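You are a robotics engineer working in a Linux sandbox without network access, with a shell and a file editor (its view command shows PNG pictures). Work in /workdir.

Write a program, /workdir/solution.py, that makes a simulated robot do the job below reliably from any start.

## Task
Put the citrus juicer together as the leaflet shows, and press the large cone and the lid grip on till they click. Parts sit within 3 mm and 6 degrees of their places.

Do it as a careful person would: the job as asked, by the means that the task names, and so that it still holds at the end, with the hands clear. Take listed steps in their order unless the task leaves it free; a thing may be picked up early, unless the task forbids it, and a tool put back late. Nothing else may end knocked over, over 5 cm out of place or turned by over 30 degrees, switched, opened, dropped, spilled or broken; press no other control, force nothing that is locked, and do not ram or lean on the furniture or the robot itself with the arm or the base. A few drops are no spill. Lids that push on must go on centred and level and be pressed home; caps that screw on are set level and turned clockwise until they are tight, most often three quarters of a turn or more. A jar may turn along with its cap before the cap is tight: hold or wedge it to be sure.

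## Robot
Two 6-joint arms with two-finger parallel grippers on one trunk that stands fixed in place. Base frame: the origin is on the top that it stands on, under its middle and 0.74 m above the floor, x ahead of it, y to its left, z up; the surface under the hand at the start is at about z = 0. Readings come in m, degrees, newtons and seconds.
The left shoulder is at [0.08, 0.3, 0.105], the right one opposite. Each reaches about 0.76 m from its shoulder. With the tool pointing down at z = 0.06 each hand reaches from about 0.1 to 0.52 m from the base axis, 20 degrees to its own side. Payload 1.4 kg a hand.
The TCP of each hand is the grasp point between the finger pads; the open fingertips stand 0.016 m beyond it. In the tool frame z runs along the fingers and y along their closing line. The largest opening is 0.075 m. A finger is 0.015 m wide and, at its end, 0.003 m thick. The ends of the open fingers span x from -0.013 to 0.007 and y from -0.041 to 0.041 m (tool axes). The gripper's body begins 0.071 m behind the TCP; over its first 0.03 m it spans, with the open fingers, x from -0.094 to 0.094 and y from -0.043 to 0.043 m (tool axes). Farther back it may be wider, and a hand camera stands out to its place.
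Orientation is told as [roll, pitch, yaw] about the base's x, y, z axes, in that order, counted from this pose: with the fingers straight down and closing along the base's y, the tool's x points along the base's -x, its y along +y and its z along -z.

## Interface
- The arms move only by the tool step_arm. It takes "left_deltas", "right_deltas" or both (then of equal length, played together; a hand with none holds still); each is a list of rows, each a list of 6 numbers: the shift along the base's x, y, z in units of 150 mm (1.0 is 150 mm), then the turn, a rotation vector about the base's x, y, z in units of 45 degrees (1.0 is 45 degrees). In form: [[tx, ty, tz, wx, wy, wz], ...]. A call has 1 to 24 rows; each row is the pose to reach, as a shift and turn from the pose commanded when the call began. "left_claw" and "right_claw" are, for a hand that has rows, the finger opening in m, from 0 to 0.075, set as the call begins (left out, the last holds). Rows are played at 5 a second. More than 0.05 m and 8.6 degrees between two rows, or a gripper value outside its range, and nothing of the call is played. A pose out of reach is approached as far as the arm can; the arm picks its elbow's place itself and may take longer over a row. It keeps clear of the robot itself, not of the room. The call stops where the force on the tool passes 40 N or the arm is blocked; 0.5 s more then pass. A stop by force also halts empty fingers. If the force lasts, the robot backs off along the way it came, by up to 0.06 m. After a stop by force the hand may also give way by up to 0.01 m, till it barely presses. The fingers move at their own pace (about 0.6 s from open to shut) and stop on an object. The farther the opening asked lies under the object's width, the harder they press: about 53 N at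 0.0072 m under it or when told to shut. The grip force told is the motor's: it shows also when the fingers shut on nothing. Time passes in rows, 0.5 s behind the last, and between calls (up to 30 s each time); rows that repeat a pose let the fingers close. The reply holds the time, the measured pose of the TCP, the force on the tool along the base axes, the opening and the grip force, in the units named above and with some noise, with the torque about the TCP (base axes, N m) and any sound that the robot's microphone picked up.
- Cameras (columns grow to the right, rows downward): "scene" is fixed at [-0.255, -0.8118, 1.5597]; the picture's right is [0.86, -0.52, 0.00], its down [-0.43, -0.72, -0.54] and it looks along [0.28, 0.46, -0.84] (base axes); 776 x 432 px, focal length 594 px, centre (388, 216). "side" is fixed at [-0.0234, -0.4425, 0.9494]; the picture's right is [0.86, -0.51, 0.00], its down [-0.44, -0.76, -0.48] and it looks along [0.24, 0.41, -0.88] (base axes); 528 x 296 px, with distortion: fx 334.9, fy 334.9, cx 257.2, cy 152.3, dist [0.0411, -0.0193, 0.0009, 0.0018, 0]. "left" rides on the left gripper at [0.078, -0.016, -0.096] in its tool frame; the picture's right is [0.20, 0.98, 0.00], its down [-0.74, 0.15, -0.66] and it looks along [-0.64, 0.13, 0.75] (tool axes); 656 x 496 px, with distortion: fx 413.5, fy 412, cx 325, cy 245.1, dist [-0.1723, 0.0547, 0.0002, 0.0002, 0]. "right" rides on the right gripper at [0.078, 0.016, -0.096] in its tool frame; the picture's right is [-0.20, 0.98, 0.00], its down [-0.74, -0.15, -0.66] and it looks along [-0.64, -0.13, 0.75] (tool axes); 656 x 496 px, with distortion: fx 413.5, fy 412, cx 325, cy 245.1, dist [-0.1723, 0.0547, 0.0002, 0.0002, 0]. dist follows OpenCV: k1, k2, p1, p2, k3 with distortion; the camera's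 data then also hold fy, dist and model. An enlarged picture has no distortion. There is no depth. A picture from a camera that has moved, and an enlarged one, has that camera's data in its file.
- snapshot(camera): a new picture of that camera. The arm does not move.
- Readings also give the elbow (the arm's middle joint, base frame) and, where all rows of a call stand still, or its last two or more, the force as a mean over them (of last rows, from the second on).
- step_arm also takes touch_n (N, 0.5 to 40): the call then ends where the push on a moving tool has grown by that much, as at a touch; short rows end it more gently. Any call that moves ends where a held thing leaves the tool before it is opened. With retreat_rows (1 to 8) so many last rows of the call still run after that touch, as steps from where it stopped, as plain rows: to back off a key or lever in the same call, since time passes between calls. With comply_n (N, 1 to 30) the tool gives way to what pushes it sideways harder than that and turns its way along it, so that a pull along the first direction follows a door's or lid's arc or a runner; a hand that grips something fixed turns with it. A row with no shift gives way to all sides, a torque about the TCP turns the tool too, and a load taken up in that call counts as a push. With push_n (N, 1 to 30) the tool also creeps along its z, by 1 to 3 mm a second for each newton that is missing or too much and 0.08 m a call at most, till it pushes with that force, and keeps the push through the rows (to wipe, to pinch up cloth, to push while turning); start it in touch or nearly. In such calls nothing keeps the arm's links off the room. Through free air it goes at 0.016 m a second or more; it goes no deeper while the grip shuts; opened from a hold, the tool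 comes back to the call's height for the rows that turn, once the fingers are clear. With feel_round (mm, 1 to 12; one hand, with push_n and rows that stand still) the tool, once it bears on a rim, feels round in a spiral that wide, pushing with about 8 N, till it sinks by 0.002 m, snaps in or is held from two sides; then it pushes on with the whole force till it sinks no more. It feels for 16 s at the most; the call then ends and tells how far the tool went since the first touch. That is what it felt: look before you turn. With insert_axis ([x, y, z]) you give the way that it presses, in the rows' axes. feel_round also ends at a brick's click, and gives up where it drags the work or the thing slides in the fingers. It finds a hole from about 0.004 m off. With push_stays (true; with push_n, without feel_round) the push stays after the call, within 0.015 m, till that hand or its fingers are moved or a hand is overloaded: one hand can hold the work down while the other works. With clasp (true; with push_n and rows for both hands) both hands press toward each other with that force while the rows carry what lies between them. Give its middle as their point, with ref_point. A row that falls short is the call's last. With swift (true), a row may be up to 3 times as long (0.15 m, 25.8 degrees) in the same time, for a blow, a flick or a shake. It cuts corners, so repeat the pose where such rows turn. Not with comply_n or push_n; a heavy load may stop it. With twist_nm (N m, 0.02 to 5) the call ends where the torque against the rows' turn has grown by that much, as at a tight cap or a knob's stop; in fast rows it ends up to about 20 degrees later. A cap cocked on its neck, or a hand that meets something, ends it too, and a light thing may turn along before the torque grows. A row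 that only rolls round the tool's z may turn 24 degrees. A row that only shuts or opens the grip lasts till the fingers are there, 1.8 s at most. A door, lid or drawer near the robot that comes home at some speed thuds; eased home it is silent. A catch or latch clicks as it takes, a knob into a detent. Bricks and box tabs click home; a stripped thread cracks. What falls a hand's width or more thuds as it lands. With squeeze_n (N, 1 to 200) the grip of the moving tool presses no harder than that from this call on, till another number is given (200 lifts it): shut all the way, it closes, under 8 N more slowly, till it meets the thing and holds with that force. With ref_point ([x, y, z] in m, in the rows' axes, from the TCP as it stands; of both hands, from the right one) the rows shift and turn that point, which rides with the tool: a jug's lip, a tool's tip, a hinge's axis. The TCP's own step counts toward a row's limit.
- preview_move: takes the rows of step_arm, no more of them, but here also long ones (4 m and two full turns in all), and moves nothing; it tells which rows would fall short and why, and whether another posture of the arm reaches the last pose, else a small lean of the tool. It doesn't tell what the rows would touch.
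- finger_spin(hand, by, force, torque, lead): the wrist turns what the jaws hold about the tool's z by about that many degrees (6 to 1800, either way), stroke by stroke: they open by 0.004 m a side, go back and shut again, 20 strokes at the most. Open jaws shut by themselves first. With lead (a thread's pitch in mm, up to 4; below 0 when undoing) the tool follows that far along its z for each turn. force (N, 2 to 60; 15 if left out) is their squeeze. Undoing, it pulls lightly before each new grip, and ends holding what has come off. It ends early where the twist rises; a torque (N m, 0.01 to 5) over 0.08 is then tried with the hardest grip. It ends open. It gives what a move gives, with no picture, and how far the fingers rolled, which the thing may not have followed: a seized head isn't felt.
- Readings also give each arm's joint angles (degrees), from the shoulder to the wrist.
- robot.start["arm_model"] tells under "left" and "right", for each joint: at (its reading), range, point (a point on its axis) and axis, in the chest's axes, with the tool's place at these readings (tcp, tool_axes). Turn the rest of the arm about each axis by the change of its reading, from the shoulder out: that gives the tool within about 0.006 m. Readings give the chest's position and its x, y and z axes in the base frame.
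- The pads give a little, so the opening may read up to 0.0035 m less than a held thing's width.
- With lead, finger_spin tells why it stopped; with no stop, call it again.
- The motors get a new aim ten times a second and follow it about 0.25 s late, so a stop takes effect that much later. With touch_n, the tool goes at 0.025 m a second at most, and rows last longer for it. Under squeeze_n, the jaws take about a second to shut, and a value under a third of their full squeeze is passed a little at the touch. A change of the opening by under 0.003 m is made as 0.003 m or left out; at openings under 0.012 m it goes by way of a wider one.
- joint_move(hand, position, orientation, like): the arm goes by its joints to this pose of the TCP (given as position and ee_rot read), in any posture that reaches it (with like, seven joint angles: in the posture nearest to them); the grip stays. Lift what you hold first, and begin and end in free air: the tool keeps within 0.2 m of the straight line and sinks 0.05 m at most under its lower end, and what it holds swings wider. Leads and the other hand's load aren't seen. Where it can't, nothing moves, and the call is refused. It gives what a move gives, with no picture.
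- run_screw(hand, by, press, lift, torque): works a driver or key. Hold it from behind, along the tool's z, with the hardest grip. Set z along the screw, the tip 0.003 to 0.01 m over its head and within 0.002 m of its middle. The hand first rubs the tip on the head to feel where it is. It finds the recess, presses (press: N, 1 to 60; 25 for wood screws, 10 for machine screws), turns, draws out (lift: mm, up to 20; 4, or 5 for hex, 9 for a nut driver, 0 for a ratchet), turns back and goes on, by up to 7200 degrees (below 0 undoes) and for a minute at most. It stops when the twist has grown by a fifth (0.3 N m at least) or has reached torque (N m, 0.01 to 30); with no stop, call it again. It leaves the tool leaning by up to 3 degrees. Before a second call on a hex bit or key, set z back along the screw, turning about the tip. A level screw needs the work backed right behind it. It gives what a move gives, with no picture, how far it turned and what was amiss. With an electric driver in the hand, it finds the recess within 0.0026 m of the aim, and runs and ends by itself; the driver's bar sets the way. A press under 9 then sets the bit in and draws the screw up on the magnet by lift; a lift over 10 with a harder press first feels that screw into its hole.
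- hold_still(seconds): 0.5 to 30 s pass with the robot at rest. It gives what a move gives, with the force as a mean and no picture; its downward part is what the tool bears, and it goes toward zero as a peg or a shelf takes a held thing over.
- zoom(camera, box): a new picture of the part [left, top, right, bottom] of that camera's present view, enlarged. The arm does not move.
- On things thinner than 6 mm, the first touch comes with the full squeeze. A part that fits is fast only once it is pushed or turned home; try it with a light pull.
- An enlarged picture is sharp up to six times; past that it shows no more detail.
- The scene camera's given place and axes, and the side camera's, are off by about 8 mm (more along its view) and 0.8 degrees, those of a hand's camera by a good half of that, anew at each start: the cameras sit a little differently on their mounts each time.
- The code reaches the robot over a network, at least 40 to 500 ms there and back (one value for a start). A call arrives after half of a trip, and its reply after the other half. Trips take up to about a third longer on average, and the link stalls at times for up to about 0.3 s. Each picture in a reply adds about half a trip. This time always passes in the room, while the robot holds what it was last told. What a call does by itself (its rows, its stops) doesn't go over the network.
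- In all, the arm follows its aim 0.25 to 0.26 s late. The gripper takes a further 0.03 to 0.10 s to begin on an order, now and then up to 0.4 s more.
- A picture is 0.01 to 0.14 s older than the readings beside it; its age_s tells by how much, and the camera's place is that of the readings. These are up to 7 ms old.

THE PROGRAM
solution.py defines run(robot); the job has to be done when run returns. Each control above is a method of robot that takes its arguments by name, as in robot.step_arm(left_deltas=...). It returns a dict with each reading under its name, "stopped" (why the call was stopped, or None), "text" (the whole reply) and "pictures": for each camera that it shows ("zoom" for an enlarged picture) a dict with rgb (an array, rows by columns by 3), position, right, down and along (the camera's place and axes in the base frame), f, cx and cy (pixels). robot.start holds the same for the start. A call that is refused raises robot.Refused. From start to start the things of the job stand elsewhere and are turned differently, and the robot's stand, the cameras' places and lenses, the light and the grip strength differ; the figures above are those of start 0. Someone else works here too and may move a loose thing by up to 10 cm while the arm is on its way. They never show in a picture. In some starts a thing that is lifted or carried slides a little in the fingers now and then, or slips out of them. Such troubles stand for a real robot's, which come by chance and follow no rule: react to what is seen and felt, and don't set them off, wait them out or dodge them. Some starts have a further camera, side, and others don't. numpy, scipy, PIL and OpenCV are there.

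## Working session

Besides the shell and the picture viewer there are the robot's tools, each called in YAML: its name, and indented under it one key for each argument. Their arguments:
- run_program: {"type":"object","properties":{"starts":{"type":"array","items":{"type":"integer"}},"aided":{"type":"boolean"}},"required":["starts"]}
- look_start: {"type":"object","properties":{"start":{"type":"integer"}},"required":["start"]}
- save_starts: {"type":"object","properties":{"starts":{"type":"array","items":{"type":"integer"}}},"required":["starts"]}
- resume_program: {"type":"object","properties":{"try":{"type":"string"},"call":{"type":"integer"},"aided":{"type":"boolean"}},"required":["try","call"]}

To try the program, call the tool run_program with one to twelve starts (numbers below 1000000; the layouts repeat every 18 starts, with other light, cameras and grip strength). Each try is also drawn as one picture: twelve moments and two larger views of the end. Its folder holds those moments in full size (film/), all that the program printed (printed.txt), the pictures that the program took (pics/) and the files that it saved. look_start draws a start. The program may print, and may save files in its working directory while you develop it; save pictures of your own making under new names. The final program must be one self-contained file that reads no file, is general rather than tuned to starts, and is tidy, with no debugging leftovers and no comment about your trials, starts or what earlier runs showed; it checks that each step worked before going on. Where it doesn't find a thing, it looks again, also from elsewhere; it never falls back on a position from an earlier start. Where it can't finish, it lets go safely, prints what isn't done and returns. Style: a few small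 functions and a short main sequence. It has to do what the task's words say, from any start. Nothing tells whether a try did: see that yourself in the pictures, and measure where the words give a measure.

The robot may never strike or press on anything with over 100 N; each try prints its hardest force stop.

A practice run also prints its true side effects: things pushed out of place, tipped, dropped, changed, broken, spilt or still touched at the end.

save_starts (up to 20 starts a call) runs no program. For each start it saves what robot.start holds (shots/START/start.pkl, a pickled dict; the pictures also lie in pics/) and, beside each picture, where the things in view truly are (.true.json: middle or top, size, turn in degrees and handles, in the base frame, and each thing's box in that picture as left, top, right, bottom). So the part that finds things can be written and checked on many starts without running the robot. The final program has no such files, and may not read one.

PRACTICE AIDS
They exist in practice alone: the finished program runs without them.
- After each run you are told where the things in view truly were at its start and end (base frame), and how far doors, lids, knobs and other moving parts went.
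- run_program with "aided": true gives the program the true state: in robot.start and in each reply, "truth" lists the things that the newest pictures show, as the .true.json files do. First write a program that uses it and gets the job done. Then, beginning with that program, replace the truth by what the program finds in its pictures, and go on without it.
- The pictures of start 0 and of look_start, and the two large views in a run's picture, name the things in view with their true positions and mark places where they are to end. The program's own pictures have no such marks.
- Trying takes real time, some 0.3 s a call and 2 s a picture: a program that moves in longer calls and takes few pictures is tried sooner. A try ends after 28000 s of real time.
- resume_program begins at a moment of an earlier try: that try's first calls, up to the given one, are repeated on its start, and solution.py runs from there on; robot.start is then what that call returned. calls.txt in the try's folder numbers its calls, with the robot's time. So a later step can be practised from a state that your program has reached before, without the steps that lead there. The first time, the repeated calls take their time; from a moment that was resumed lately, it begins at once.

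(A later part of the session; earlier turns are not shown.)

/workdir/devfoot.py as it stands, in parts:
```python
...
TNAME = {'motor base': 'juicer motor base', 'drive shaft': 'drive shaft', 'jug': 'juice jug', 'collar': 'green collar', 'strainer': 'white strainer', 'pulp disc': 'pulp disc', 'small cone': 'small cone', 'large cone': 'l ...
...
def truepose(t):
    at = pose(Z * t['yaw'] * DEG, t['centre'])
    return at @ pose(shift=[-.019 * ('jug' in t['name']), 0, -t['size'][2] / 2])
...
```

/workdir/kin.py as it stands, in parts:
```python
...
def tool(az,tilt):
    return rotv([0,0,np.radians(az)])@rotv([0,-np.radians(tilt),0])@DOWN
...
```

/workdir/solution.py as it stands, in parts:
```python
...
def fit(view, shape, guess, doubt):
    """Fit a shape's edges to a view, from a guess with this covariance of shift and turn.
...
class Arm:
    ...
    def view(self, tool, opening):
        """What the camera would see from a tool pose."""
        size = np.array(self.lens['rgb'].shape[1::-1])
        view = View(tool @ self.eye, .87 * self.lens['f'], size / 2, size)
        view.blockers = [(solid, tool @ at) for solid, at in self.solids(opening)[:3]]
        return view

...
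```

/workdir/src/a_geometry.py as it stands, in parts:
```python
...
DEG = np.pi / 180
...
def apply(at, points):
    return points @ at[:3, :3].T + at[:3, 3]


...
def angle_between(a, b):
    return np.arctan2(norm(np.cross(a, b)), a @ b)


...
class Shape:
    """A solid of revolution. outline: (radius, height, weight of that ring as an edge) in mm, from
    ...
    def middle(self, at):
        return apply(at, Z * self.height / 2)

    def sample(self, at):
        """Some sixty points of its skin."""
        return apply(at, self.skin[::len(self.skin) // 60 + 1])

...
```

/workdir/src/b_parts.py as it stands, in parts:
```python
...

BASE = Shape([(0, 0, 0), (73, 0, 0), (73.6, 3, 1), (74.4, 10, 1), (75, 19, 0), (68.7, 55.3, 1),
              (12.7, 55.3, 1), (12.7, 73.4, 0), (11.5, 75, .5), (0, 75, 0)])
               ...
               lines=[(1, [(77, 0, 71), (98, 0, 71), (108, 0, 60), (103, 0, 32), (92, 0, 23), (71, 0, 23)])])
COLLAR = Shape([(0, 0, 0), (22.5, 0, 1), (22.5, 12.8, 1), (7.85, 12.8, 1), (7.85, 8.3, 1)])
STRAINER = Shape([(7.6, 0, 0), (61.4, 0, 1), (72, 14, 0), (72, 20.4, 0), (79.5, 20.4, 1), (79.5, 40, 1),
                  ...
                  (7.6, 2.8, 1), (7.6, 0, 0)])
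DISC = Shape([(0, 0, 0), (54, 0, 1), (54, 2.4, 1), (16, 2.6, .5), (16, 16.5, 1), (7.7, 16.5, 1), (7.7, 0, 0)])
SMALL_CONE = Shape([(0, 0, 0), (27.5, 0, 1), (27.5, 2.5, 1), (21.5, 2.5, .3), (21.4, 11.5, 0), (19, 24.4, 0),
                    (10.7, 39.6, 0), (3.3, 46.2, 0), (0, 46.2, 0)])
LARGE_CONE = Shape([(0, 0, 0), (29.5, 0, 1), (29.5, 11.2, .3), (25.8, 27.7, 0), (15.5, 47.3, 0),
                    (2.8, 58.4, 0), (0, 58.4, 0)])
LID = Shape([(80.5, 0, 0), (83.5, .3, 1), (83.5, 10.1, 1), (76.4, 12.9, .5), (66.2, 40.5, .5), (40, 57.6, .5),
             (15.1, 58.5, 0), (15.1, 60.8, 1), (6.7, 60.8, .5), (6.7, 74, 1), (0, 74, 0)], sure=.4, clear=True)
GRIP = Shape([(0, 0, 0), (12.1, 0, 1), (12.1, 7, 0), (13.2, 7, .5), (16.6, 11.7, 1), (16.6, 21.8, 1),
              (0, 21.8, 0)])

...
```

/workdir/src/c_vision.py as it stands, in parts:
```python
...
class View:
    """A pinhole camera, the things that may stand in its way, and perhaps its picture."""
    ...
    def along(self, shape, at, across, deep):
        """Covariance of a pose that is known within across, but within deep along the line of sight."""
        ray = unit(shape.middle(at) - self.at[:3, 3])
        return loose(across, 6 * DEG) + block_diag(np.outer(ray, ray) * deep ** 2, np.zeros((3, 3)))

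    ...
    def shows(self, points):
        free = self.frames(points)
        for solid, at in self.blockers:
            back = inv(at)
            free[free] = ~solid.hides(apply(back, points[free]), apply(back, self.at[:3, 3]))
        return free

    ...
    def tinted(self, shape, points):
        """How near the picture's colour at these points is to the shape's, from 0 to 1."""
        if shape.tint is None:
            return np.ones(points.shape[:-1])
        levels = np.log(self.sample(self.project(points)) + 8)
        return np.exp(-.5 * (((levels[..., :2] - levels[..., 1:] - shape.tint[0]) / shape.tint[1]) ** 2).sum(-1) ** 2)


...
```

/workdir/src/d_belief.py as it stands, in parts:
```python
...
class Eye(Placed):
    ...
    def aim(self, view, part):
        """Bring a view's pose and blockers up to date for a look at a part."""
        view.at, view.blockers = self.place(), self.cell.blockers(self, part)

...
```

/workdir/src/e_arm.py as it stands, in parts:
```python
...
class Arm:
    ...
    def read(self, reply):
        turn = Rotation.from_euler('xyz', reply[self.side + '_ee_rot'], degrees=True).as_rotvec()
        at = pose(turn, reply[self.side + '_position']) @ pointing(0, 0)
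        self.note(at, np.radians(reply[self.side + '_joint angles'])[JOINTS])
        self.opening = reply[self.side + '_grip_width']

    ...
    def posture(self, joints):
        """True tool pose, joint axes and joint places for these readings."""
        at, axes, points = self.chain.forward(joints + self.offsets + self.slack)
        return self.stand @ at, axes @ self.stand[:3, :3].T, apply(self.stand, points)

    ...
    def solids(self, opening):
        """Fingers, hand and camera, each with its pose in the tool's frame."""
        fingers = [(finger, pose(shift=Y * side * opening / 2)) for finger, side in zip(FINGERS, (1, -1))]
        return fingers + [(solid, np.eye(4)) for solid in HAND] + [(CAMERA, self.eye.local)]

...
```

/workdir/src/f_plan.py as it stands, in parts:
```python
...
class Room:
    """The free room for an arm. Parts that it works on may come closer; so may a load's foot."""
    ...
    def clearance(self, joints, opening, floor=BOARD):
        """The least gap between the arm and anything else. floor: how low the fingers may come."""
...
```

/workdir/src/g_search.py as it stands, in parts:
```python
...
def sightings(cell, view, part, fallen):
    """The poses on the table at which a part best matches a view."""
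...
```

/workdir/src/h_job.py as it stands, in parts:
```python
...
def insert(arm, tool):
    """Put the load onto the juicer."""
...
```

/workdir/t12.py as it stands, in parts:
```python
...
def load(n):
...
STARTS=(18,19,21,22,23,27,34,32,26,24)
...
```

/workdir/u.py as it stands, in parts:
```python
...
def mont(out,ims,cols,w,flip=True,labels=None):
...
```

```bash
cd /workdir; cat src/g_*.py src/h_*.py; echo ------; cat src_old1/g_search.py; echo -----; cat devfoot.py; cat t12.py; cat lg.sh show.py
```

```text
# ---------------------------------------------------------------- finding the parts

TILE = np.column_stack(grid(np.arange(-.05, .05, .003), np.arange(-.05, .05, .003), [0]))
TABLE = np.column_stack(grid(np.arange(.1, .61, .1), np.arange(-.6, .71, .1), [BOARD / 2]))


def rests(shape, fallen):
    """The poses in which a shape may be lying."""
    if not fallen:
        return [np.eye(4)]
    return [shape.resting(tilt, bearing) for tilt in [0] + shape.tilts()
            for bearing in np.arange(0, 360 if .1 < tilt < 3 else 1, 20) * DEG]


def sightings(cell, view, part, fallen):
    """The poses on the table at which a part best matches a view."""
    shape, found = part.shape, []
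    taken = [(p.middle()[:2], .8 * (p.shape.radius + shape.radius)) for p in [cell.base, *cell.steps] if p.known]
    for centre in TABLE[view.frames(TABLE + Z * shape.height / 2, .05)]:
        places = centre + TILE
        weight = view.tinted(shape, places[:, None] + Z * min(shape.radius, shape.height / 2))[:, 0]
        for middle, radius in taken:
            weight[norm(places[:, :2] - middle, axis=1) < radius] = 0
        places, weight = places[weight > .2], weight[weight > .2]
        for rest in rests(shape, fallen) * bool(len(places)):
            scores = view.matches(shape, pose(shift=places.mean(0)) @ rest, places - places.mean(0))
            found += [(scores[i], pose(shift=places[i]) @ rest) for i in peaks(scores, places, .012, 2)]
    return [at for _, at in sorted(found, key=lambda sighting: -sighting[0])[:8 if fallen else 4]]


# ---------------------------------------------------------------- the job

def spins(part):
    return np.arange(0, 360, 15) * DEG if not part.shape.keyed else np.arange(30, 360, 60) * DEG


def seat(cell, part):
    """The pose at which a part belongs."""
    turned = cell.socket.place() if part is cell.shaft else cell.base.place()
    return pose(shift=cell.base.place()[:3, 3] - turned[:3, 3]) @ turned @ pose(shift=part.design.seat * Z)


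def on_base(cell, part):
    """The part's pose in the base's frame."""
    return inv(cell.base.place()) @ part.place()


def pick_rise(part):
    return part.shape.height - part.design.pinch[1] + .025


def place_rise(part):
    return part.design.entry - part.design.seat + .015


def plan(cell, part):
    """The arm, and its tool poses to take a part and to seat it."""
    options = []
    for arm in cell.arms:
        takes = ratings(Room(arm, [part], alone=True), part, part.place(), pick_rise(part), spins(part))
        seats = ratings(Room(arm, cell.stack, [part], True), part, seat(cell, part), place_rise(part), spins(part))
        rating = np.minimum(takes[0], seats[0]) + .2 * takes[0] * seats[0]
        k = rating.argmax()
        options.append((rating[k], arm, takes[1][k], seats[1][k]))
    return max(options, key=lambda option: option[0])


def follow(arm, part):
    """Look at a part on the way to it, and make sure that it is still there."""
    before = part.middle()
    if not arm.look(part, reach=.03):
        part.forget()
        raise Setback(f'the {part.name} is not where it was')
    if norm(part.middle() - before) > .02:
        raise Setback(f'the {part.name} has been moved')


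def pick(arm, part, tool):
    """Take a part with the tool at this pose, and lift it."""
    grasp, rise = inv(part.place()) @ tool, pick_rise(part)
    travel(arm, arm.solve(raised(tool, rise))[0], span(part))
    follow(arm, part)
    arm.settle(raised(part.place() @ grasp, rise - .012), .003)
    follow(arm, part)
    arm.glide(raised(part.place() @ grasp, .005), .008)
    arm.look(part)
    arm.settle(part.place() @ grasp, .001)
    arm.grip(0, squeeze_n=SQUEEZE.get(part.name, 200))
    if abs(arm.opening + .001 - part.design.pinch[2]) > .004:
        raise Setback(f'the fingers missed the {part.name}')
    part.hand_to(arm)
    arm.load = part
    part.unsettle(.002, 2 * DEG)
    arm.glide(raised(arm.place(), rise), .008)
    arm.look(part, reach=.01)


SQUEEZE = {'small cone': 15, 'large cone': 200}


def over_seat(arm, height, tool=None):
    """The tool pose that holds the load on its host's axis, at a height over the base's foot."""
    cell, part = arm.cell, arm.load
    host, base, at = cell.host(part).place(), cell.base.place(), (arm.place() if tool is None else tool) @ part.local
    axis = base[:3, 2]
    point = host[:3, 3] + host[:3, 2] * (height - (host[:3, 3] - base[:3, 3]) @ axis)
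    at = changed(at, np.r_[point - at[:3, 3], turn_between(at[:3, 2], axis)])
    if part.shape.keyed:
        at = at @ pose(Z * ((change(at, host)[3:] @ axis + 30 * DEG) % (60 * DEG) - 30 * DEG))
    return at @ inv(part.local)


def watch(cell, part):
    """Measure a part and its host with both cameras. Tells whether one of them shows the part."""
    return any([arm.look(cell.host(part), part, reach=.005) for arm in cell.arms])


def line_up(arm):
    """Hold the load just over its host."""
    for gap, within in ((.006, .0015), (.004, .0008)):
        arm.load.unsettle(.001, DEG)
        watch(arm.cell, arm.load)
        arm.settle(over_seat(arm, arm.load.design.entry + gap), within)


def wiggle(arm, height):
    """Lead the load round its axis in widening circles while it bears on its host."""
    turn = np.linspace(0, 6 * np.pi, 24)
    rounds = np.c_[np.cos(turn), np.sin(turn), 0 * turn] * np.interp(turn, [0, 16, 19], [0, .0035, 0])[:, None]
    arm.trace(pose(shift=rounds) @ over_seat(arm, height - .006))


def lower(arm):
    """Lower the load along its host's axis as far as it goes easily. Tells the height reached."""
    cell, part, tried = arm.cell, arm.load, False
    while True:
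        before = on_base(cell, part)[2, 3]
        arm.glide(over_seat(arm, max(before - .014, part.design.seat - .007)), .003)
        height = on_base(cell, part)[2, 3]
        if before - height < .003:
            if tried or height < part.design.seat + .002:
                return height
            wiggle(arm, height)
        tried = before - height < .003


def press(arm):
    """Press the load down, harder and harder, till it clicks."""
    cell, tool, clicks = arm.cell, arm.place(), arm.cell.clicks
    for force in range(6, 40, 4):
        arm.bear_down(raised(tool, arm.place()[2, 3] - tool[2, 3]), force)
        if cell.clicks > clicks:
            break


def release(arm, carrier, rise):
    part, arm.load = arm.load, None
    part.hand_to(carrier)
    arm.grip(span(part))
    part.unsettle(.002, 2 * DEG)
    arm.glide(raised(arm.place(), rise), .008)


def insert(arm, tool):
    """Put the load onto the juicer."""
    cell, part, design = arm.cell, arm.load, arm.load.design
    travel(arm, arm.solve(over_seat(arm, design.entry + .015, tool))[0])
    points = np.vstack([apply(p.place(), p.shape.skin[::len(p.shape.skin) // 60]) for p in (part, cell.host(part))])
    view_from(cell.other(arm), points, part, slope=25 * DEG, distance=.3)
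    cell.other(arm).look(cell.base, reach=.02)
    part.unsettle(.004, 5 * DEG)
    watch(cell, part)
    clicks = cell.clicks
    for _ in range(3):
        line_up(arm)
        height = lower(arm)
        if height < max(design.entry - .01, design.seat + .003):
            break
        arm.glide(over_seat(arm, design.entry + .01), .006)
    watch(cell, part)
    if design.click and cell.clicks == clicks:
        press(arm)
        watch(cell, part)
    cell.stack.append(part)
    release(arm, cell.base, max(pick_rise(part), .185 - design.seat - design.pinch[1]))
    watch(cell, part)


def run(robot):
    cell = Cell(robot)
    survey(cell)
    for part in cell.steps:
        for _ in range(3):
            try:
                if not part.known:
                    seek(cell, [part])
                rating, arm, take, put = plan(cell, part)
                park(cell.other(arm))
                pick(arm, part, take)
                insert(arm, put)
                break
            except Setback as setback:
                print(setback)
                for arm in cell.arms:
                    if arm.load:
                        raise
                    arm.grip(min(arm.opening + .02, WIDEST))
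                    arm.glide(raised(arm.place(), .03 * (arm.place()[2, 3] < .15)))
    for arm in cell.arms:
        park(arm)


------
# ---------------------------------------------------------------- finding the parts

def scan(arm, wanted):
    """Take a wide picture, measure the known parts in it and seek the wanted ones."""
    cell, view = arm.cell, arm.picture()
    for part in sorted([cell.base, *cell.steps], key=lambda p: not p.known):
        if part in wanted and not part.known:
            detect(arm, view, part)
        elif part.known and part not in cell.stack[1:]:
            arm.aim(view, part)
            if view.shows(apply(part.place(), part.shape.skin[::7])).mean() > .6:
                arm.measure(view, part)


def spot(x, y):
    return np.column_stack(grid([x - .1, x, x + .1], [y - .1, y, y + .1], [.02]))


def seek(cell, wanted):
    """Look over the table from one place after another till the wanted parts are found."""
    for arm in cell.arms:
        park(cell.other(arm))
        for x, y in ((.38, .38), (.36, .2), (.3, .0), (.18, -.05)):
            if all(part.known for part in wanted):
                return
            if view_from(arm, spot(x, np.sign(arm.shoulder[1]) * y), slope=55 * DEG, distance=.38, clear=.1):
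                scan(arm, wanted)
    if not all(part.known for part in wanted):
        raise Setback('not found')


def survey(cell):
    """Raise the hands, find where each camera sits on its hand, and find all parts."""
    for arm in cell.arms:
        arm.glide(pose(shift=arm.place()[:3, 3] * [1, 1, 0] + .2 * Z) @ pointing(0, 22 * DEG), .02)
        arm.look(arm.fingers)
    for arm in cell.arms:
        park(arm)
        arm.look(arm.fingers)
    seek(cell, [cell.base, *cell.steps])
    for arm in cell.arms[::-1]:
        park(cell.other(arm))
        for aside in (-30 * DEG, 30 * DEG):
            inspect(arm, cell.base, slope=(50 + aside / DEG / 2) * DEG, aside=aside)
            arm.look(cell.base)
            scan(arm, [])
        arm.find_turn(cell.socket, 60 * DEG)
    cell.holder.local = pose(shift=cell.shaft.place()[:3, 3])
    cell.handle.local = np.eye(4)
    inspect(arm, cell.jug, distance=.35)
    arm.look(cell.jug)
    arm.find_turn(cell.handle, 2 * np.pi)
    inspect(arm, cell.shaft)
    arm.look(cell.shaft)
    arm.find_turn(cell.shaft, 60 * DEG)


-----


# ======== development only
import pickle, time, traceback
LOG = []; TRUTH = {}; OUT = []
TNAME = {'motor base': 'juicer motor base', 'drive shaft': 'drive shaft', 'jug': 'juice jug', 'collar': 'green collar', 'strainer': 'white strainer', 'pulp disc': 'pulp disc', 'small cone': 'small cone', 'large cone': 'large cone', 'lid': 'juicer lid', 'lid grip': 'lid grip'}
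def say(*a): OUT.append(' '.join(str(x) for x in a))
def mm(v): return np.round(np.asarray(v) * 1e3, 1)
def dg(v): return np.round(np.asarray(v) / DEG, 1)
def truepose(t):
    at = pose(Z * t['yaw'] * DEG, t['centre'])
    return at @ pose(shift=[-.019 * ('jug' in t['name']), 0, -t['size'][2] / 2])
def wrap(owner, name, after=None, before=None):
    get = globals().get if owner is None else lambda n: getattr(owner, n)
    old = get(name)
    if old is None: return
    def new(*a, **k):
        if before: before(*a, **k)
        r = old(*a, **k)
        if after: after(r, *a, **k)
        return r
    if owner is None: globals()[name] = new
    else: setattr(owner, name, new)
NCALL = [0]; NOW = [0]; PIC = [None, -1]
def _call(r, cell, control, **k):
    NCALL[0] += 1; NOW[0] = r.get('t', NOW[0])
    for t in r.get('truth') or []: TRUTH[t['name']] = dict(t, call=NCALL[0])
    LOG.append(('call', NCALL[0], control, k, {n: v for n, v in r.items() if n != 'pictures'}))
    if control != 'zoom':
        ex = [l for l in r['text'].split('\n') if l and not l.startswith(('t:', 'left_', 'right_', 'chest', 'left joints', 'right joints', 'truth'))]
        side = 'left' if 'left_deltas' in k or k.get('hand') == 'left' else 'right'; arm = cell.arms[side == 'right']
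        rel = ''
        if arm.load and cell.base.known and norm((arm.load.place() - cell.base.place())[:2, 3]) < .03:
            l = inv(cell.base.place()) @ arm.load.place(); rel = f'load {mm(l[:3,3])} {dg(l[:2,2])}'
        say(f"#{NCALL[0]} t{NOW[0]:.0f} {side[0]} n{len(k.get(side+'_deltas',[]))}", mm(arm.place()[:3, 3]), 'F', np.round(r[side + '_wrist_force']).astype(int), 'w', mm(arm.opening), rel, ex or '')
wrap(Cell, 'call', _call)
def _picture(v, arm, *a):
    PIC[:] = v, PIC[1] + 1
    LOG.append(('pic', PIC[1], arm.side, dict(jpg=cv2.imencode('.jpg', v.rgb, [cv2.IMWRITE_JPEG_QUALITY, 92, cv2.IMWRITE_JPEG_SAMPLING_FACTOR, cv2.IMWRITE_JPEG_SAMPLING_FACTOR_444])[1].tobytes(), at=v.at, f=v.f, centre=v.centre, call=NCALL[0], tool=arm.place(), opening=arm.opening, joints=arm.joints, truth={n: t for n, t in TRUTH.items() if n in TNAME.values()})))
wrap(Arm, 'picture', _picture)
_absorb = Arm.absorb
def absorb(self, part, found):
    v = PIC[0]; guess = part.place(); doubt = self.doubt(part)
    uv = v.edges(part.shape, found.at)[0]
    LOG.append(('fit', PIC[1], part.name, dict(score=found.score, at=found.at, guess=guess, cam=v.at.copy(), uv=uv.astype(np.float32), cov=found.cov, doubt=doubt, carrier=getattr(part.carrier, 'side', getattr(part.carrier, 'name', None)),
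        blockers=[(next((n for n, s in SHAPES.items() if s is b), None), at) for b, at in v.blockers])))
    inn = v.at[:3, :3].T @ (part.shape.middle(found.at) - part.middle())
    ok = _absorb(self, part, found); t = TRUTH.get(TNAME.get(part.name)); b = TRUTH.get('juicer motor base'); err = ''
    if t and t['call'] >= NCALL[0] - 3:
        tm = np.array(t['centre']) - (pose(Z * t['yaw'] * DEG)[:3, 0] * .019 if 'jug' in t['name'] else 0)
        err = f"err {mm(part.middle() - tm)} tilt {dg(angle_between(part.place()[:3,2], Z))}/{t['tilt']}"
        if b and norm((tm - b['centre'])[:2]) < .03: err += f" true {mm(tm - b['centre'] + Z * (.0375 - part.shape.height / 2))}"
    if t and part.shape.keyed or part.name in ('socket', 'handle'):
        t = t or (b if part.name == 'socket' else TRUTH.get('juice jug'))
        if t: err += f" yaw {dg(np.arctan2(*part.place()[1::-1, 0]))}/{t['yaw']}"
    say(f"   p{PIC[1]} {self.side[0]} {part.name}: {'ok' if ok else 'NO'} {found.score:.2f} n{len(uv)} inn {mm(inn)} {dg(angle_between(found.at[:3,2], guess[:3,2]))} sd {mm(np.sqrt(np.diag(doubt)[:3].max()))}", err)
    return ok
Arm.absorb = absorb
SHAPES = {n: s for n, s in list(globals().items()) if isinstance(s, (Shape, Solid))} | {'F0': FINGERS[0], 'F1': FINGERS[1]} | {f'H{i}': h for i, h in enumerate(HAND)}
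for _n in ('pick', 'insert', 'survey', 'set_down', 'seek', 'press', 'release', 'check', 'wiggle', 'lower', 'line_up'):
    wrap(None, _n, before=lambda *a, _n=_n, **k: say('==', _n, *[getattr(x, 'name', getattr(x, 'side', '')) for x in a]))
_init = Setback.__init__
def _setback(self, *a): say('!! SETBACK', *a); _init(self, *a)
Setback.__init__ = _setback
def _plan(r, cell, part): say('== plan', part.name, round(r[0], 2), r[1].side, 'tilts', dg(np.arccos(-r[2][2, 2])), dg(np.arccos(-r[3][2, 2])))
wrap(None, 'plan', _plan)
if 'detect' not in globals():
    def detect(arm, view, part):
        t = TRUTH.get(TNAME[part.name])
        if not t: return
        part.local = truepose(t)
        if t['tilt'] > 25: say('   lying', part.name, t); return part.forget()
        arm.aim(view, part)
        if view.shows(apply(part.place(), part.shape.skin[::7])).mean() < .6: part.local = None; return
        part.unsettle(.01, 4 * DEG, 0)
        if not arm.measure(view, part): part.local = None
        elif part.name == 'motor base': part.stands_at(0)
_run = run
def run(robot):
    np.set_printoptions(precision=4, suppress=True, linewidth=200)
    for t in robot.start.get('truth') or []: TRUTH[t['name']] = dict(t, call=0)
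    LOG.append(('start', {k: v for k, v in robot.start.items() if k != 'pictures'}))
    try: _run(robot)
    except Exception: say(traceback.format_exc())
    finally:
        pickle.dump(LOG, open('log.pkl', 'wb')); open('out.txt', 'w').write('\n'.join(OUT))
        print('\n'.join(l for l in OUT if l.startswith(('!!', 'Trace')))[-900:]); print('calls', NCALL[0], 't', NOW[0], 'cpu', round(time.process_time()))
# tint statistics + true-pose scores on scene zooms
import pickle,glob,sys,time
exec(''.join(open(f).read() for f in sorted(glob.glob('src/[a-g]_*.py'))))
exec(open('devfoot.py').read().split('def wrap')[0])
from u import mont,dots
np.set_printoptions(precision=2,suppress=True,linewidth=200)
def load(n):
    rec,st=pickle.load(open(f'runs/014_start{n}/rec.pkl','rb'))
    class R: start=st
    cell=Cell(R); T={}
    for a,q in zip(cell.arms,rec[0][2]): a.joints=q
    views=[]
    for p,t,q in rec:
        rgb=cv2.imdecode(np.frombuffer(p['rgb'],np.uint8),1); views.append(View(camera_pose(p),p['f'],(p['cx']-.5,p['cy']-.5),rgb.shape[1::-1],rgb))
        for o in t or []: T[o['name']]=o
    for o in st['truth']: T.setdefault(o['name'],o)
    return cell,views,T
STARTS=(18,19,21,22,23,27,34,32,26,24)
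if __name__=='__main__':
    for d in STEPS: print(d.name,np.degrees(d.shape.tilts()))
    res={}
    for n in STARTS:
        cell,views,T=load(n)
        for part in [cell.base,*cell.steps]:
            t=T[TNAME[part.name]]
            if t['tilt']>5: continue
            at=truepose(t)
            for v in views:
                cell.scene.aim(v,part)
                if v.shows(part.shape.sample(at)).mean()<.85: continue
                f=best_fit([fit(v,part.shape,g,loose(.005,4*DEG)) for g in likely_shifts(v,part.shape,at,.06)])
                P=part.shape.sample(f.at); P=part.shape.middle(f.at)+(P-part.shape.middle(f.at))*.8
                L=np.log(v.sample(v.project(P[None]))[0]+8)
                res.setdefault(part.name,[]).append((f.score,*np.median(L[:,:2]-L[:,1:],0),np.median(L[:,1]),norm(f.at[:3,3]-at[:3,3])*1e3))
    for k,r in res.items(): r=np.array(r); print(k,len(r),'score',np.sort(r[:,0])[[0,1,len(r)//2,-1]],'rg',np.percentile(r[:,1],[0,50,100]),'gb',np.percentile(r[:,2],[0,50,100]),'off',r[:,4].max().round())
#!/bin/sh
# lg.sh run from to [grep-v]
sed -n "$2,$3p" runs/$1*/out.txt | grep -Ev "${4:-^$}" | sed -E "s/stopped in row ([0-9]+) \((left|right) hand\): /STOP\1 /; s/the force on the tool changed by as much as was asked[^[]*/touch /; s/; the commanded pose is now the measured one//g; s/(left|right)_claw': (0\.[0-9]{1,4})[0-9]*/claw \2/; s/\. /  /g; s/ +/ /g; s/\[ /[/g; s/ \]/]/g" | cut -c1-${W:-170}
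# show.py run cols width pics...  -> v/a.png with fits drawn
from u import *
def load(run): return pickle.load(open(glob.glob(f'runs/{run}*/log.pkl')[0],'rb'))
def rgb(p): return cv2.imdecode(np.frombuffer(p['jpg'],np.uint8),1)
if __name__=='__main__':
    L=load(sys.argv[1]); P={e[1]:e for e in L if e[0]=='pic'}; ims=[]; lab=[]
    for a in sys.argv[4:]:
        i=int(a.rstrip('r')); im=rgb(P[i][3]); im=(255*(im/max(np.percentile(im,99),60)).clip(0,1)**.7).astype(np.uint8); t=f'{i}{P[i][2][0]}'
        for e in L:
            if e[0]=='fit' and e[1]==i and a[-1]!='r': dots(im,e[3]['uv'].clip(-50,2000),(255,0,0),1.3); t+=f" {e[2][:5]} {e[3]['score']:.2f}"
        ims.append(im); lab.append(t)
    mont('v/a.png',ims,int(sys.argv[2]),int(sys.argv[3]),labels=lab)
```

View /workdir/start0/pics/000_scene.png

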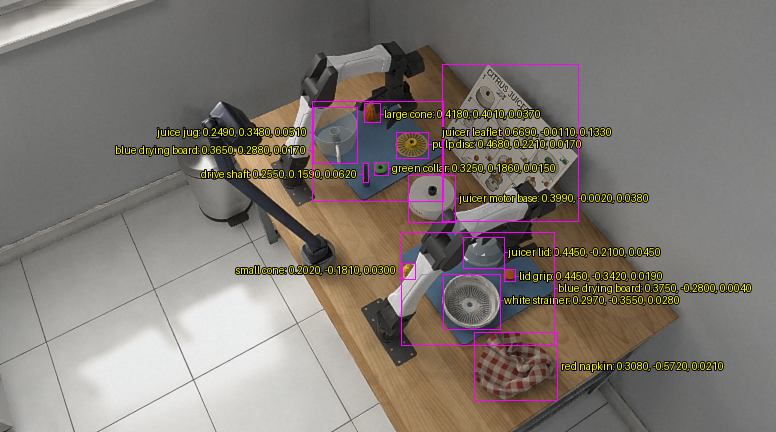

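```bash
cd /workdir; cat x3.py | head -50; cat u.py; cat > /tmp/a.py <<'E'
import os; os.chdir('/workdir'); import sys; sys.path.insert(0,'.')
exec(open('t12.py').read().split("if __name__")[0])
for n in STARTS:
    cell,views,T=load(n); print(n,len(views),[int(v.f) for v in views],views[0].at[:3,3],[ (k[:9],t['tilt']) for k,t in T.items() if t['tilt']>5 and k in TNAME.values()])
cell,views,T=load(22)
mont('v/a.png',[v.rgb for v in views],3,500)
E
python /tmp/a.py
```

```text
def _run(robot):
    cell = Cell(robot); rec = []
    for arm in cell.arms:
        arm.glide(pose(shift=arm.place()[:3, 3] * [1, 1, 0] + .2 * Z) @ pointing(0, 22 * DEG), .02)
    for arm in cell.arms: park(arm)
    arm = cell.arms[1]; L = robot.start['pictures']['scene']
    v = View(camera_pose(L), L['f'], (L['cx'], L['cy']), L['rgb'].shape[1::-1])
    arm.play(sweep(arm, arm.joints, np.radians([95, 5, 88, 60, 90, 0]) * [-arm.chain.axes[0, 2], 1, 1, 1, 1, 1]))
    for x0, x1, y0, y1 in ((.12, .58, .1, .52), (.05, .55, -.2, .2), (.15, .58, -.52, -.1)):
        uv = v.project(np.column_stack(grid([x0, x1], [y0, y1], [.0, .06])))
        lo, hi = uv.min(0), uv.max(0)
        r = robot.zoom(camera='scene', box=[int(t) for t in (*np.maximum(lo, 0), *np.minimum(hi, v.size))])
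        p = dict(r['pictures']['zoom']); p['shape'] = p['rgb'].shape
        p['rgb'] = cv2.imencode('.jpg', p['rgb'], [cv2.IMWRITE_JPEG_QUALITY, 95, cv2.IMWRITE_JPEG_SAMPLING_FACTOR, cv2.IMWRITE_JPEG_SAMPLING_FACTOR_444])[1].tobytes()
        rec.append((p, r.get('truth'), [a.joints for a in cell.arms]))
    pickle.dump((rec, robot.start), open('rec.pkl', 'wb'))
import pickle,cv2,numpy as np,json,glob,sys
np.set_printoptions(precision=4,suppress=True,linewidth=200)
def dec(p):
    if isinstance(p['rgb'],bytes): p['rgb']=cv2.imdecode(np.frombuffer(p['rgb'],np.uint8),1)
    return p
def pics(run):
    P=[e for e in pickle.load(open(f'runs/{run}/log.pkl','rb')) if e[0]=='pic']
    for e in P: dec(e[3])
    return P
def mont(out,ims,cols,w,flip=True,labels=None):
    T=[]
    h=max(int(i.shape[0]*w/i.shape[1]) for i in ims)
    for k,i in enumerate(ims):
        if flip: i=i[::-1,::-1]
        j=cv2.resize(np.ascontiguousarray(i),(w,int(i.shape[0]*w/i.shape[1])),interpolation=cv2.INTER_AREA if w<i.shape[1] else cv2.INTER_CUBIC)
        t=np.zeros((h,w,3),np.uint8); t[:j.shape[0]]=j
        cv2.putText(t,str(labels[k] if labels else k),(3,14),0,.5,(255,0,255),1); T.append(t)
    while len(T)%cols: T.append(np.zeros_like(T[0]))
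    cv2.imwrite(out,np.vstack([np.hstack(T[i:i+cols]) for i in range(0,len(T),cols)])[...,::-1])
def dots(im,uv,col=(255,0,0),r=1.2):
    for p in uv: cv2.circle(im,tuple(np.round(p*16).astype(int).tolist()),int(r*16),col,-1,cv2.LINE_AA,4)Traceback (most recent call last):
  File "/tmp/a.py", line 4, in <module>
    cell,views,T=load(n); print(n,len(views),[int(v.f) for v in views],views[0].at[:3,3],[ (k[:9],t['tilt']) for k,t in T.items() if t['tilt']>5 and k in TNAME.values()])
                                                                                                                                     ~^^^^^^^^
KeyError: 'tilt'
```

View /workdir/v/a.png

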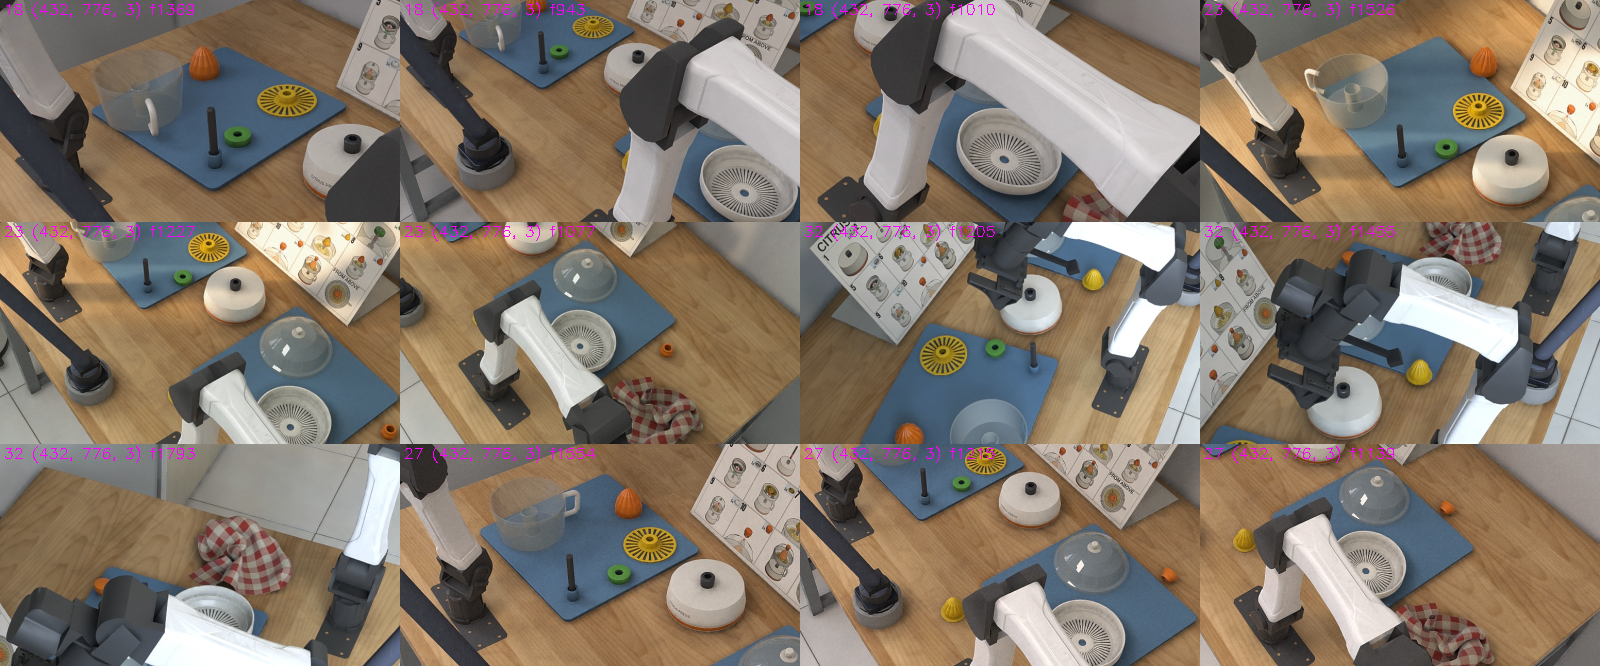

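```bash
cd /workdir; python - <<'E'
import re
s=open('src/b_parts.py').read()
s=s.replace("(7.85, 12.8, 1), (7.85, 8.3, 1)])","(7.85, 12.8, 1), (7.85, 8.3, 1)], tint=GREEN)")
s=s.replace("(7.7, 16.5, 1), (7.7, 0, 0)])","(7.7, 16.5, 1), (7.7, 0, 0)],\n             tint=YELLOW)")
s=s.replace("(3.3, 46.2, 0), (0, 46.2, 0)])","(3.3, 46.2, 0), (0, 46.2, 0)], tint=YELLOW)")
s=s.replace("(2.8, 58.4, 0), (0, 58.4, 0)])","(2.8, 58.4, 0), (0, 58.4, 0)], tint=ORANGE)")
s=s.replace("(16.6, 21.8, 1),\n              (0, 21.8, 0)])","(16.6, 21.8, 1),\n              (0, 21.8, 0)], tint=ORANGE)")
s=s.replace("BASE = Shape(","# tints: the logarithms of red to green and of green to blue, and how far each may be off\nGREEN, YELLOW, ORANGE = ((-.45, .6), (.25, .4)), ((.2, 1.2), (.17, .55)), ((.62, .85), (.2, .4))\n\nBASE = Shape(",1)
open('src/b_parts.py','w').write(s)
E
cat > t13.py <<'E'
exec(open('t12.py').read().split("if __name__")[0])
def cands(cell,view,part,fallen=False):
    cell.scene.aim(view,part); shape=part.shape
    return [(fit(view,shape,at,view.along(shape,at,.006,.025)),at) for at in sightings(cell,view,part,fallen)]
res={}
for n in STARTS:
    cell,views,T=load(n); t0=time.time()
    print(n,[(k[:9],t['tilt']) for k,t in T.items() if k in TNAME.values() and t['tilt']>5],end=' ')
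    for part in [cell.base,*cell.steps]:
        t=T[TNAME[part.name]]; tm=part.shape.middle(truepose(t))
        for v in views:
            cell.scene.aim(v,part); vis=v.shows(part.shape.sample(truepose(t))).mean()
            good=[0]
            for f,g in cands(cell,v,part):
                m=part.shape.middle(f.at); P=part.shape.sample(f.at); sh=v.shows(P).mean()
                if sh<.6: continue
                low=apply(f.at,part.shape.skin)[:,2].min(); tint=v.tinted(part.shape,(m+(P-m)*.8)[None]).mean()
                rec=(f.score,low,angle_between(f.at[:3,2],Z)/DEG,tint,sh,n,*m[:2])
                if norm(m-tm)<.06: good.append(f.score); res.setdefault((part.name,1),[]).append(rec) if f.score==max(good) else 0
                else: res.setdefault((part.name,0),[]).append(rec)
            if vis>.8: res.setdefault((part.name,2),[]).append(max(good))
    print(round(time.time()-t0))
for d in TNAME:
    print(d,'found',np.sort(res[d,2])[:6],len(res[d,2]))
    g=np.array(res[d,1]); g=g[g[:,0]>.45]; print('   true low',np.percentile(g[:,1],[0,100]),'tilt',g[:,2].max(),'tint',np.sort(g[:,3])[:3])
    for r in sorted(res.get((d,0),[]),reverse=True)[:3]: print('   false',np.array(r))
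E
python t13.py
```

```text
18 [('small con', 16)] 8
19 [('lid grip', 90)] 10
21 [('large con', 12)] 7
22 [('small con', 11), ('lid grip', 21)] 10
23 [('large con', 11), ('lid grip', 180)] 10
27 [('lid grip', 69)] 10
34 [('juice jug', 6)] 10
32 [] 7
26 [] 11
24 [] 9
motor base found [0.75 0.76 0.78 0.78 0.78 0.78] 17
   true low [-0.02  0.02] tilt 2.4791165597414095 tint [1. 1. 1.]
   false [ 0.58 -0.    4.91  1.    0.8  22.    0.31 -0.36]
   false [ 0.55 -0.02  4.44  1.    0.97 22.    0.32 -0.35]
   false [ 0.55 -0.02  2.15  1.    0.98 22.    0.32 -0.35]
drive shaft found [0.   0.   0.36 0.36 0.38 0.39] 18
   true low [-0.  0.] tilt 4.30098465233219 tint [1. 1. 1.]
   false [ 0.63  0.    0.07  1.    0.67 32.    0.54 -0.47]
   false [ 0.61  0.    0.66  1.    1.   21.    0.47  0.57]
   false [ 0.61  0.    0.75  1.    1.   21.    0.46  0.57]
jug found [0.   0.   0.   0.   0.   0.52] 11
   true low [0.   0.03] tilt 1.0961579305199836 tint [1. 1. 1.]
   false [ 0.44  0.02  1.8   1.    0.82 22.    0.28 -0.37]
   false [ 0.43  0.01  1.89  1.    0.82 22.    0.28 -0.37]
   false [ 0.43  0.    5.84  1.    0.63 34.    0.25 -0.27]
collar found [0.81 0.82 0.83 0.83 0.83 0.84] 20
   true low [-0.02  0.  ] tilt 4.600165227849701 tint [0.95 0.95 0.95]
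strainer found [0.77 0.79] 2
   true low [-0.    0.01] tilt 0.7196483971688169 tint [1. 1. 1.]
   false [ 0.47 -0.01  0.77  1.    0.82 23.    0.41  0.01]
   false [ 0.46  0.    0.45  1.    1.   24.    0.23  0.46]
   false [ 0.45 -0.01 10.84  1.    1.   34.    0.38  0.11]
pulp disc found [0.79 0.81 0.86 0.86 0.86 0.86] 18
   true low [-0.01  0.02] tilt 0.8518807837495006 tint [0.7  0.7  0.78]
   false [ 0.36  0.01  0.6   0.02  1.   23.    0.64 -0.02]
   false [ 0.36 -0.    1.58  0.01  0.97 34.    0.63  0.13]
   false [ 0.35  0.01  4.34  0.03  1.   23.    0.64 -0.02]
small cone found [0.62 0.64 0.75 0.78 0.79 0.8 ] 8
   true low [-0.03 -0.01] tilt 2.187297143200403 tint [0.9  0.9  0.92]
   false [ 0.5  -0.02  3.19  0.86  1.   19.    0.48  0.14]
   false [ 0.48 -0.01  3.46  0.73  1.   19.    0.47  0.13]
   false [ 0.45 -0.    3.87  0.73  1.   19.    0.46  0.16]
large cone found [0.   0.   0.89 0.89 0.91 0.91] 11
   true low [-0.02  0.  ] tilt 7.044501559583955 tint [0.93 0.95 0.95]
   false [ 0.77  0.01  4.09  0.02  1.   19.    0.6  -0.18]
   false [ 0.76  0.01  3.16  0.02  1.   19.    0.6  -0.18]
   false [ 0.76  0.    2.25  0.05  1.   34.    0.61  0.01]
lid found [0.   0.58 0.59 0.6  0.6  0.61] 13
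   true low [-0.02  0.01] tilt 4.478593954923096 tint [1. 1. 1.]
   false [ 0.54 -0.01  3.59  1.    0.79 23.    0.31 -0.32]
   false [ 0.53 -0.02  1.16  1.    0.96 22.    0.32 -0.33]
   false [ 0.53 -0.03  0.21  1.    0.84 22.    0.33 -0.33]
lid grip found [0.49 0.5  0.55 0.6  0.65 0.69] 11
   true low [-0.02  0.02] tilt 9.636022959901016 tint [0.57 0.87 0.87]
   false [ 0.84 -0.02  0.92  0.91  1.   21.    0.45 -0.47]
   false [ 0.82 -0.02  0.73  0.91  1.   21.    0.44 -0.47]
   false [ 0.6   0.01  1.57  0.09  1.   32.    0.58  0.1 ]
```

```bash
cd /workdir; cat > /tmp/a.py <<'E'
import os; os.chdir('/workdir'); import sys; sys.path.insert(0,'.')
exec(open('t12.py').read().split("if __name__")[0])
cell,views,T=load(21); print(T['lid grip'], [o for o in cell.robot.start['truth'] if o['name']=='lid grip'])
arm=cell.arms[0]; print(arm.chain.axes[0],cell.arms[1].chain.axes[0], np.degrees(arm.chain.limits))
xs=np.arange(.6,.05,-.05); ys=np.arange(.7,-.15,-.05)
for q in [(0,-15,80,80,90,0),(0,2,72,62,90,0),(0,0,60,85,90,0),(0,-20,70,90,90,0),(0,10,50,85,90,0),(0,-5,50,90,90,0)]:
    j=np.radians(q); tool=arm.posture(j)[0]; cam=tool@arm.eye.local
    v=View(cam,359,arm.eye.size/2,arm.eye.size); v.blockers=[(s,tool@a) for s,a in arm.solids(.075)[:3]]
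    print(q,'tool',tool[:3,3],'tilt',np.degrees(np.arccos(-tool[2,2])).round(),'cam',cam[:3,3],cam[:3,2])
    for x in xs: print(f'{x:.2f}',''.join('#' if s else '.' for s in v.shows(np.array([[x,y,.03] for y in ys]))))
E
python /tmp/a.py | cut -c1-200
```

```text
{'name': 'lid grip', 'centre': [0.437, -0.414, 0.019], 'size': [0.033, 0.033, 0.022], 'yaw': 98.0, 'tilt': 0, 'foot_top_z': [0.008, 0.03]} [{'name': 'lid grip', 'centre': [0.437, -0.414, 0.019], 'size
[ 0.  0. -1.] [0. 0. 1.] [[-148.  173.]
 [ -88.  118.]
 [  20.  175.]
 [ -88.   88.]
 [   2.  178.]
 [-118.  118.]]
(0, -15, 80, 80, 90, 0) tool [0.31 0.3  0.3 ] tilt 35.0 cam [0.19 0.28 0.33] [ 0.96  0.13 -0.25]
0.60 ################.
0.55 ###############..
0.50 .###########.....
0.45 ..######.........
0.40 ...#.............
0.35 .................
0.30 .................
0.25 .................
0.20 .................
0.15 .................
0.10 .................
(0, 2, 72, 62, 90, 0) tool [0.44 0.3  0.29] tilt 44.0 cam [0.32 0.28 0.31] [ 0.99  0.13 -0.1 ]
0.60 ..###............
0.55 .................
0.50 .................
0.45 .................
0.40 .................
0.35 .................
0.30 .................
0.25 .................
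0.20 .................
0.15 .................
0.10 .................
(0, 0, 60, 85, 90, 0) tool [0.36 0.3  0.32] tilt 35.0 cam [0.25 0.28 0.35] [ 0.96  0.13 -0.25]
0.60 #############....
0.55 .#########.......
0.50 ..####...........
0.45 .................
0.40 .................
0.35 .................
0.30 .................
0.25 .................
0.20 .................
0.15 .................
0.10 .................
(0, -20, 70, 90, 90, 0) tool [0.26 0.3  0.34] tilt 40.0 cam [0.14 0.28 0.37] [ 0.98  0.13 -0.16]
0.60 ###############..
0.55 ############.....
0.50 #########........
0.45 .####............
0.40 .................
0.35 .................
0.30 .................
0.25 .................
0.20 .................
0.15 .................
0.10 .................
(0, 10, 50, 85, 90, 0) tool [0.41 0.3  0.32] tilt 35.0 cam [0.29 0.28 0.35] [ 0.96  0.13 -0.25]
0.60 .#########.......
0.55 ..#####..........
0.50 .................
0.45 .................
0.40 .................
0.35 .................
0.30 .................
0.25 .................
0.20 .................
0.15 .................
0.10 .................
(0, -5, 50, 90, 90, 0) tool [0.33 0.3  0.38] tilt 45.0 cam [0.21 0.28 0.39] [ 0.99  0.13 -0.08]
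0.60 ####.............
0.55 .................
0.50 .................
0.45 .................
0.40 .................
0.35 .................
0.30 .................
0.25 .................
0.20 .................
0.15 .................
0.10 .................
```

```bash
cd /workdir; cat > /tmp/a.py <<'E'
import os; os.chdir('/workdir'); import sys; sys.path.insert(0,'.')
exec(open('t12.py').read().split("if __name__")[0])
cell,views,T=load(21); print([o['centre'] for o in cell.robot.start['truth'] if o['name']=='lid grip'])
arm=cell.arms[0]
xs=np.arange(.6,.05,-.05); ys=np.arange(.7,-.15,-.05)
for q in [(0,-15,100,84,90,0),(0,-30,110,84,90,0),(0,-40,115,84,90,0),(0,-25,100,84,90,0),(0,-50,120,84,90,0)]:
    j=np.radians(q); tool=arm.posture(j)[0]; cam=tool@arm.eye.local
    v=View(cam,359,arm.eye.size/2,arm.eye.size); v.blockers=[(s,tool@a) for s,a in arm.solids(.075)[:3]]
    print(q,'tool',tool[:3,3],'tilt',np.degrees(np.arccos(-tool[2,2])).round(),'cam',cam[:3,3],cam[:3,2], 'clear',Room(arm,alone=True).clearance(j,.075))
    for x in xs: print(f'{x:.2f}',''.join('#' if s else '.' for s in v.shows(np.array([[x,y,.03] for y in ys]))))
# all part places over the layouts
import json
P={}
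for n in range(18):
    st=pickle.load(open(f'shots/{n}/start.pkl','rb'))
    for f in glob.glob(f'shots/{n}/pics/*.true.json'):
        d=json.load(open(f)); d=d if isinstance(d,list) else d.get('things',d)
        for o in d: P.setdefault(o['name'],{})[n]=o['centre'][:2]
for k in TNAME.values(): a=np.array(list(P[k].values())); print(k,len(a),a.min(0),a.max(0))
E
python /tmp/a.py | cut -c1-200
```

```text
[[0.437, -0.414, 0.019]]
(0, -15, 100, 84, 90, 0) tool [0.25 0.3  0.2 ] tilt 11.0 cam [0.16 0.28 0.27] [ 0.78  0.13 -0.62] clear 0.03502868244517019
0.60 .....#####....#..
0.55 ##...#####...##..
0.50 ###...####..###..
0.45 ####..####.###...
0.40 .#############...
0.35 ..###########....
0.30 ...##########....
0.25 ....######.......
0.20 .................
0.15 .................
0.10 .................
(0, -30, 110, 84, 90, 0) tool [0.2  0.3  0.19] tilt 16.0 cam [0.1  0.28 0.26] [ 0.83  0.13 -0.55] clear 0.02020523017519362
0.60 .....######...##.
0.55 #....#####...###.
0.50 ##...#####..###..
0.45 ####..####..###..
0.40 #####.####.###...
0.35 .#############...
0.30 ..###########....
0.25 ...##########....
0.20 ....#####........
0.15 .................
0.10 .................
(0, -40, 115, 84, 90, 0) tool [0.18 0.3  0.19] tilt 21.0 cam [0.07 0.28 0.25] [ 0.87  0.13 -0.47] clear 0.011044754442840359
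0.60 ....#######...###
0.55 #....#####...###.
0.50 ##...#####..###..
0.45 ####..####..###..
0.40 #####.####.###...
0.35 .#############...
0.30 ..###########....
0.25 ...##########....
0.20 ....######.......
0.15 .....#...........
0.10 .................
(0, -25, 100, 84, 90, 0) tool [0.23 0.3  0.23] tilt 21.0 cam [0.13 0.28 0.29] [ 0.87  0.13 -0.47] clear 0.03502868244517022
0.60 ##...#####..####.
0.55 ###..#####..####.
0.50 ####.#####.####..
0.45 ###############..
0.40 .#############...
0.35 ..############...
0.30 ...#########.....
0.25 ....####.........
0.20 .................
0.15 .................
0.10 .................
(0, -50, 120, 84, 90, 0) tool [0.15 0.3  0.18] tilt 26.0 cam [0.04 0.28 0.23] [ 0.91  0.13 -0.4 ] clear 0.0015448287426372762
0.60 ....#######...###
0.55 #....#####...###.
0.50 ###..#####..####.
0.45 ####.#####.####..
0.40 #####.####.####..
0.35 ##############...
0.30 ..###########....
0.25 ...##########....
0.20 ....#######......
0.15 .....##..........
0.10 .................
juicer motor base 18 [ 0.33 -0.1 ] [0.46 0.21]
drive shaft 18 [0.18 0.06] [0.26 0.37]
juice jug 18 [0.21 0.3 ] [0.29 0.59]
green collar 18 [0.28 0.12] [0.35 0.36]
white strainer 18 [ 0.23 -0.45] [ 0.3  -0.16]
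pulp disc 18 [0.38 0.09] [0.47 0.42]
small cone 18 [ 0.1 -0.2] [0.23 0.08]
large cone 18 [0.41 0.27] [0.56 0.63]
juicer lid 18 [ 0.38 -0.32] [ 0.45 -0.01]
lid grip 18 [ 0.33 -0.51] [ 0.56 -0.17]
```

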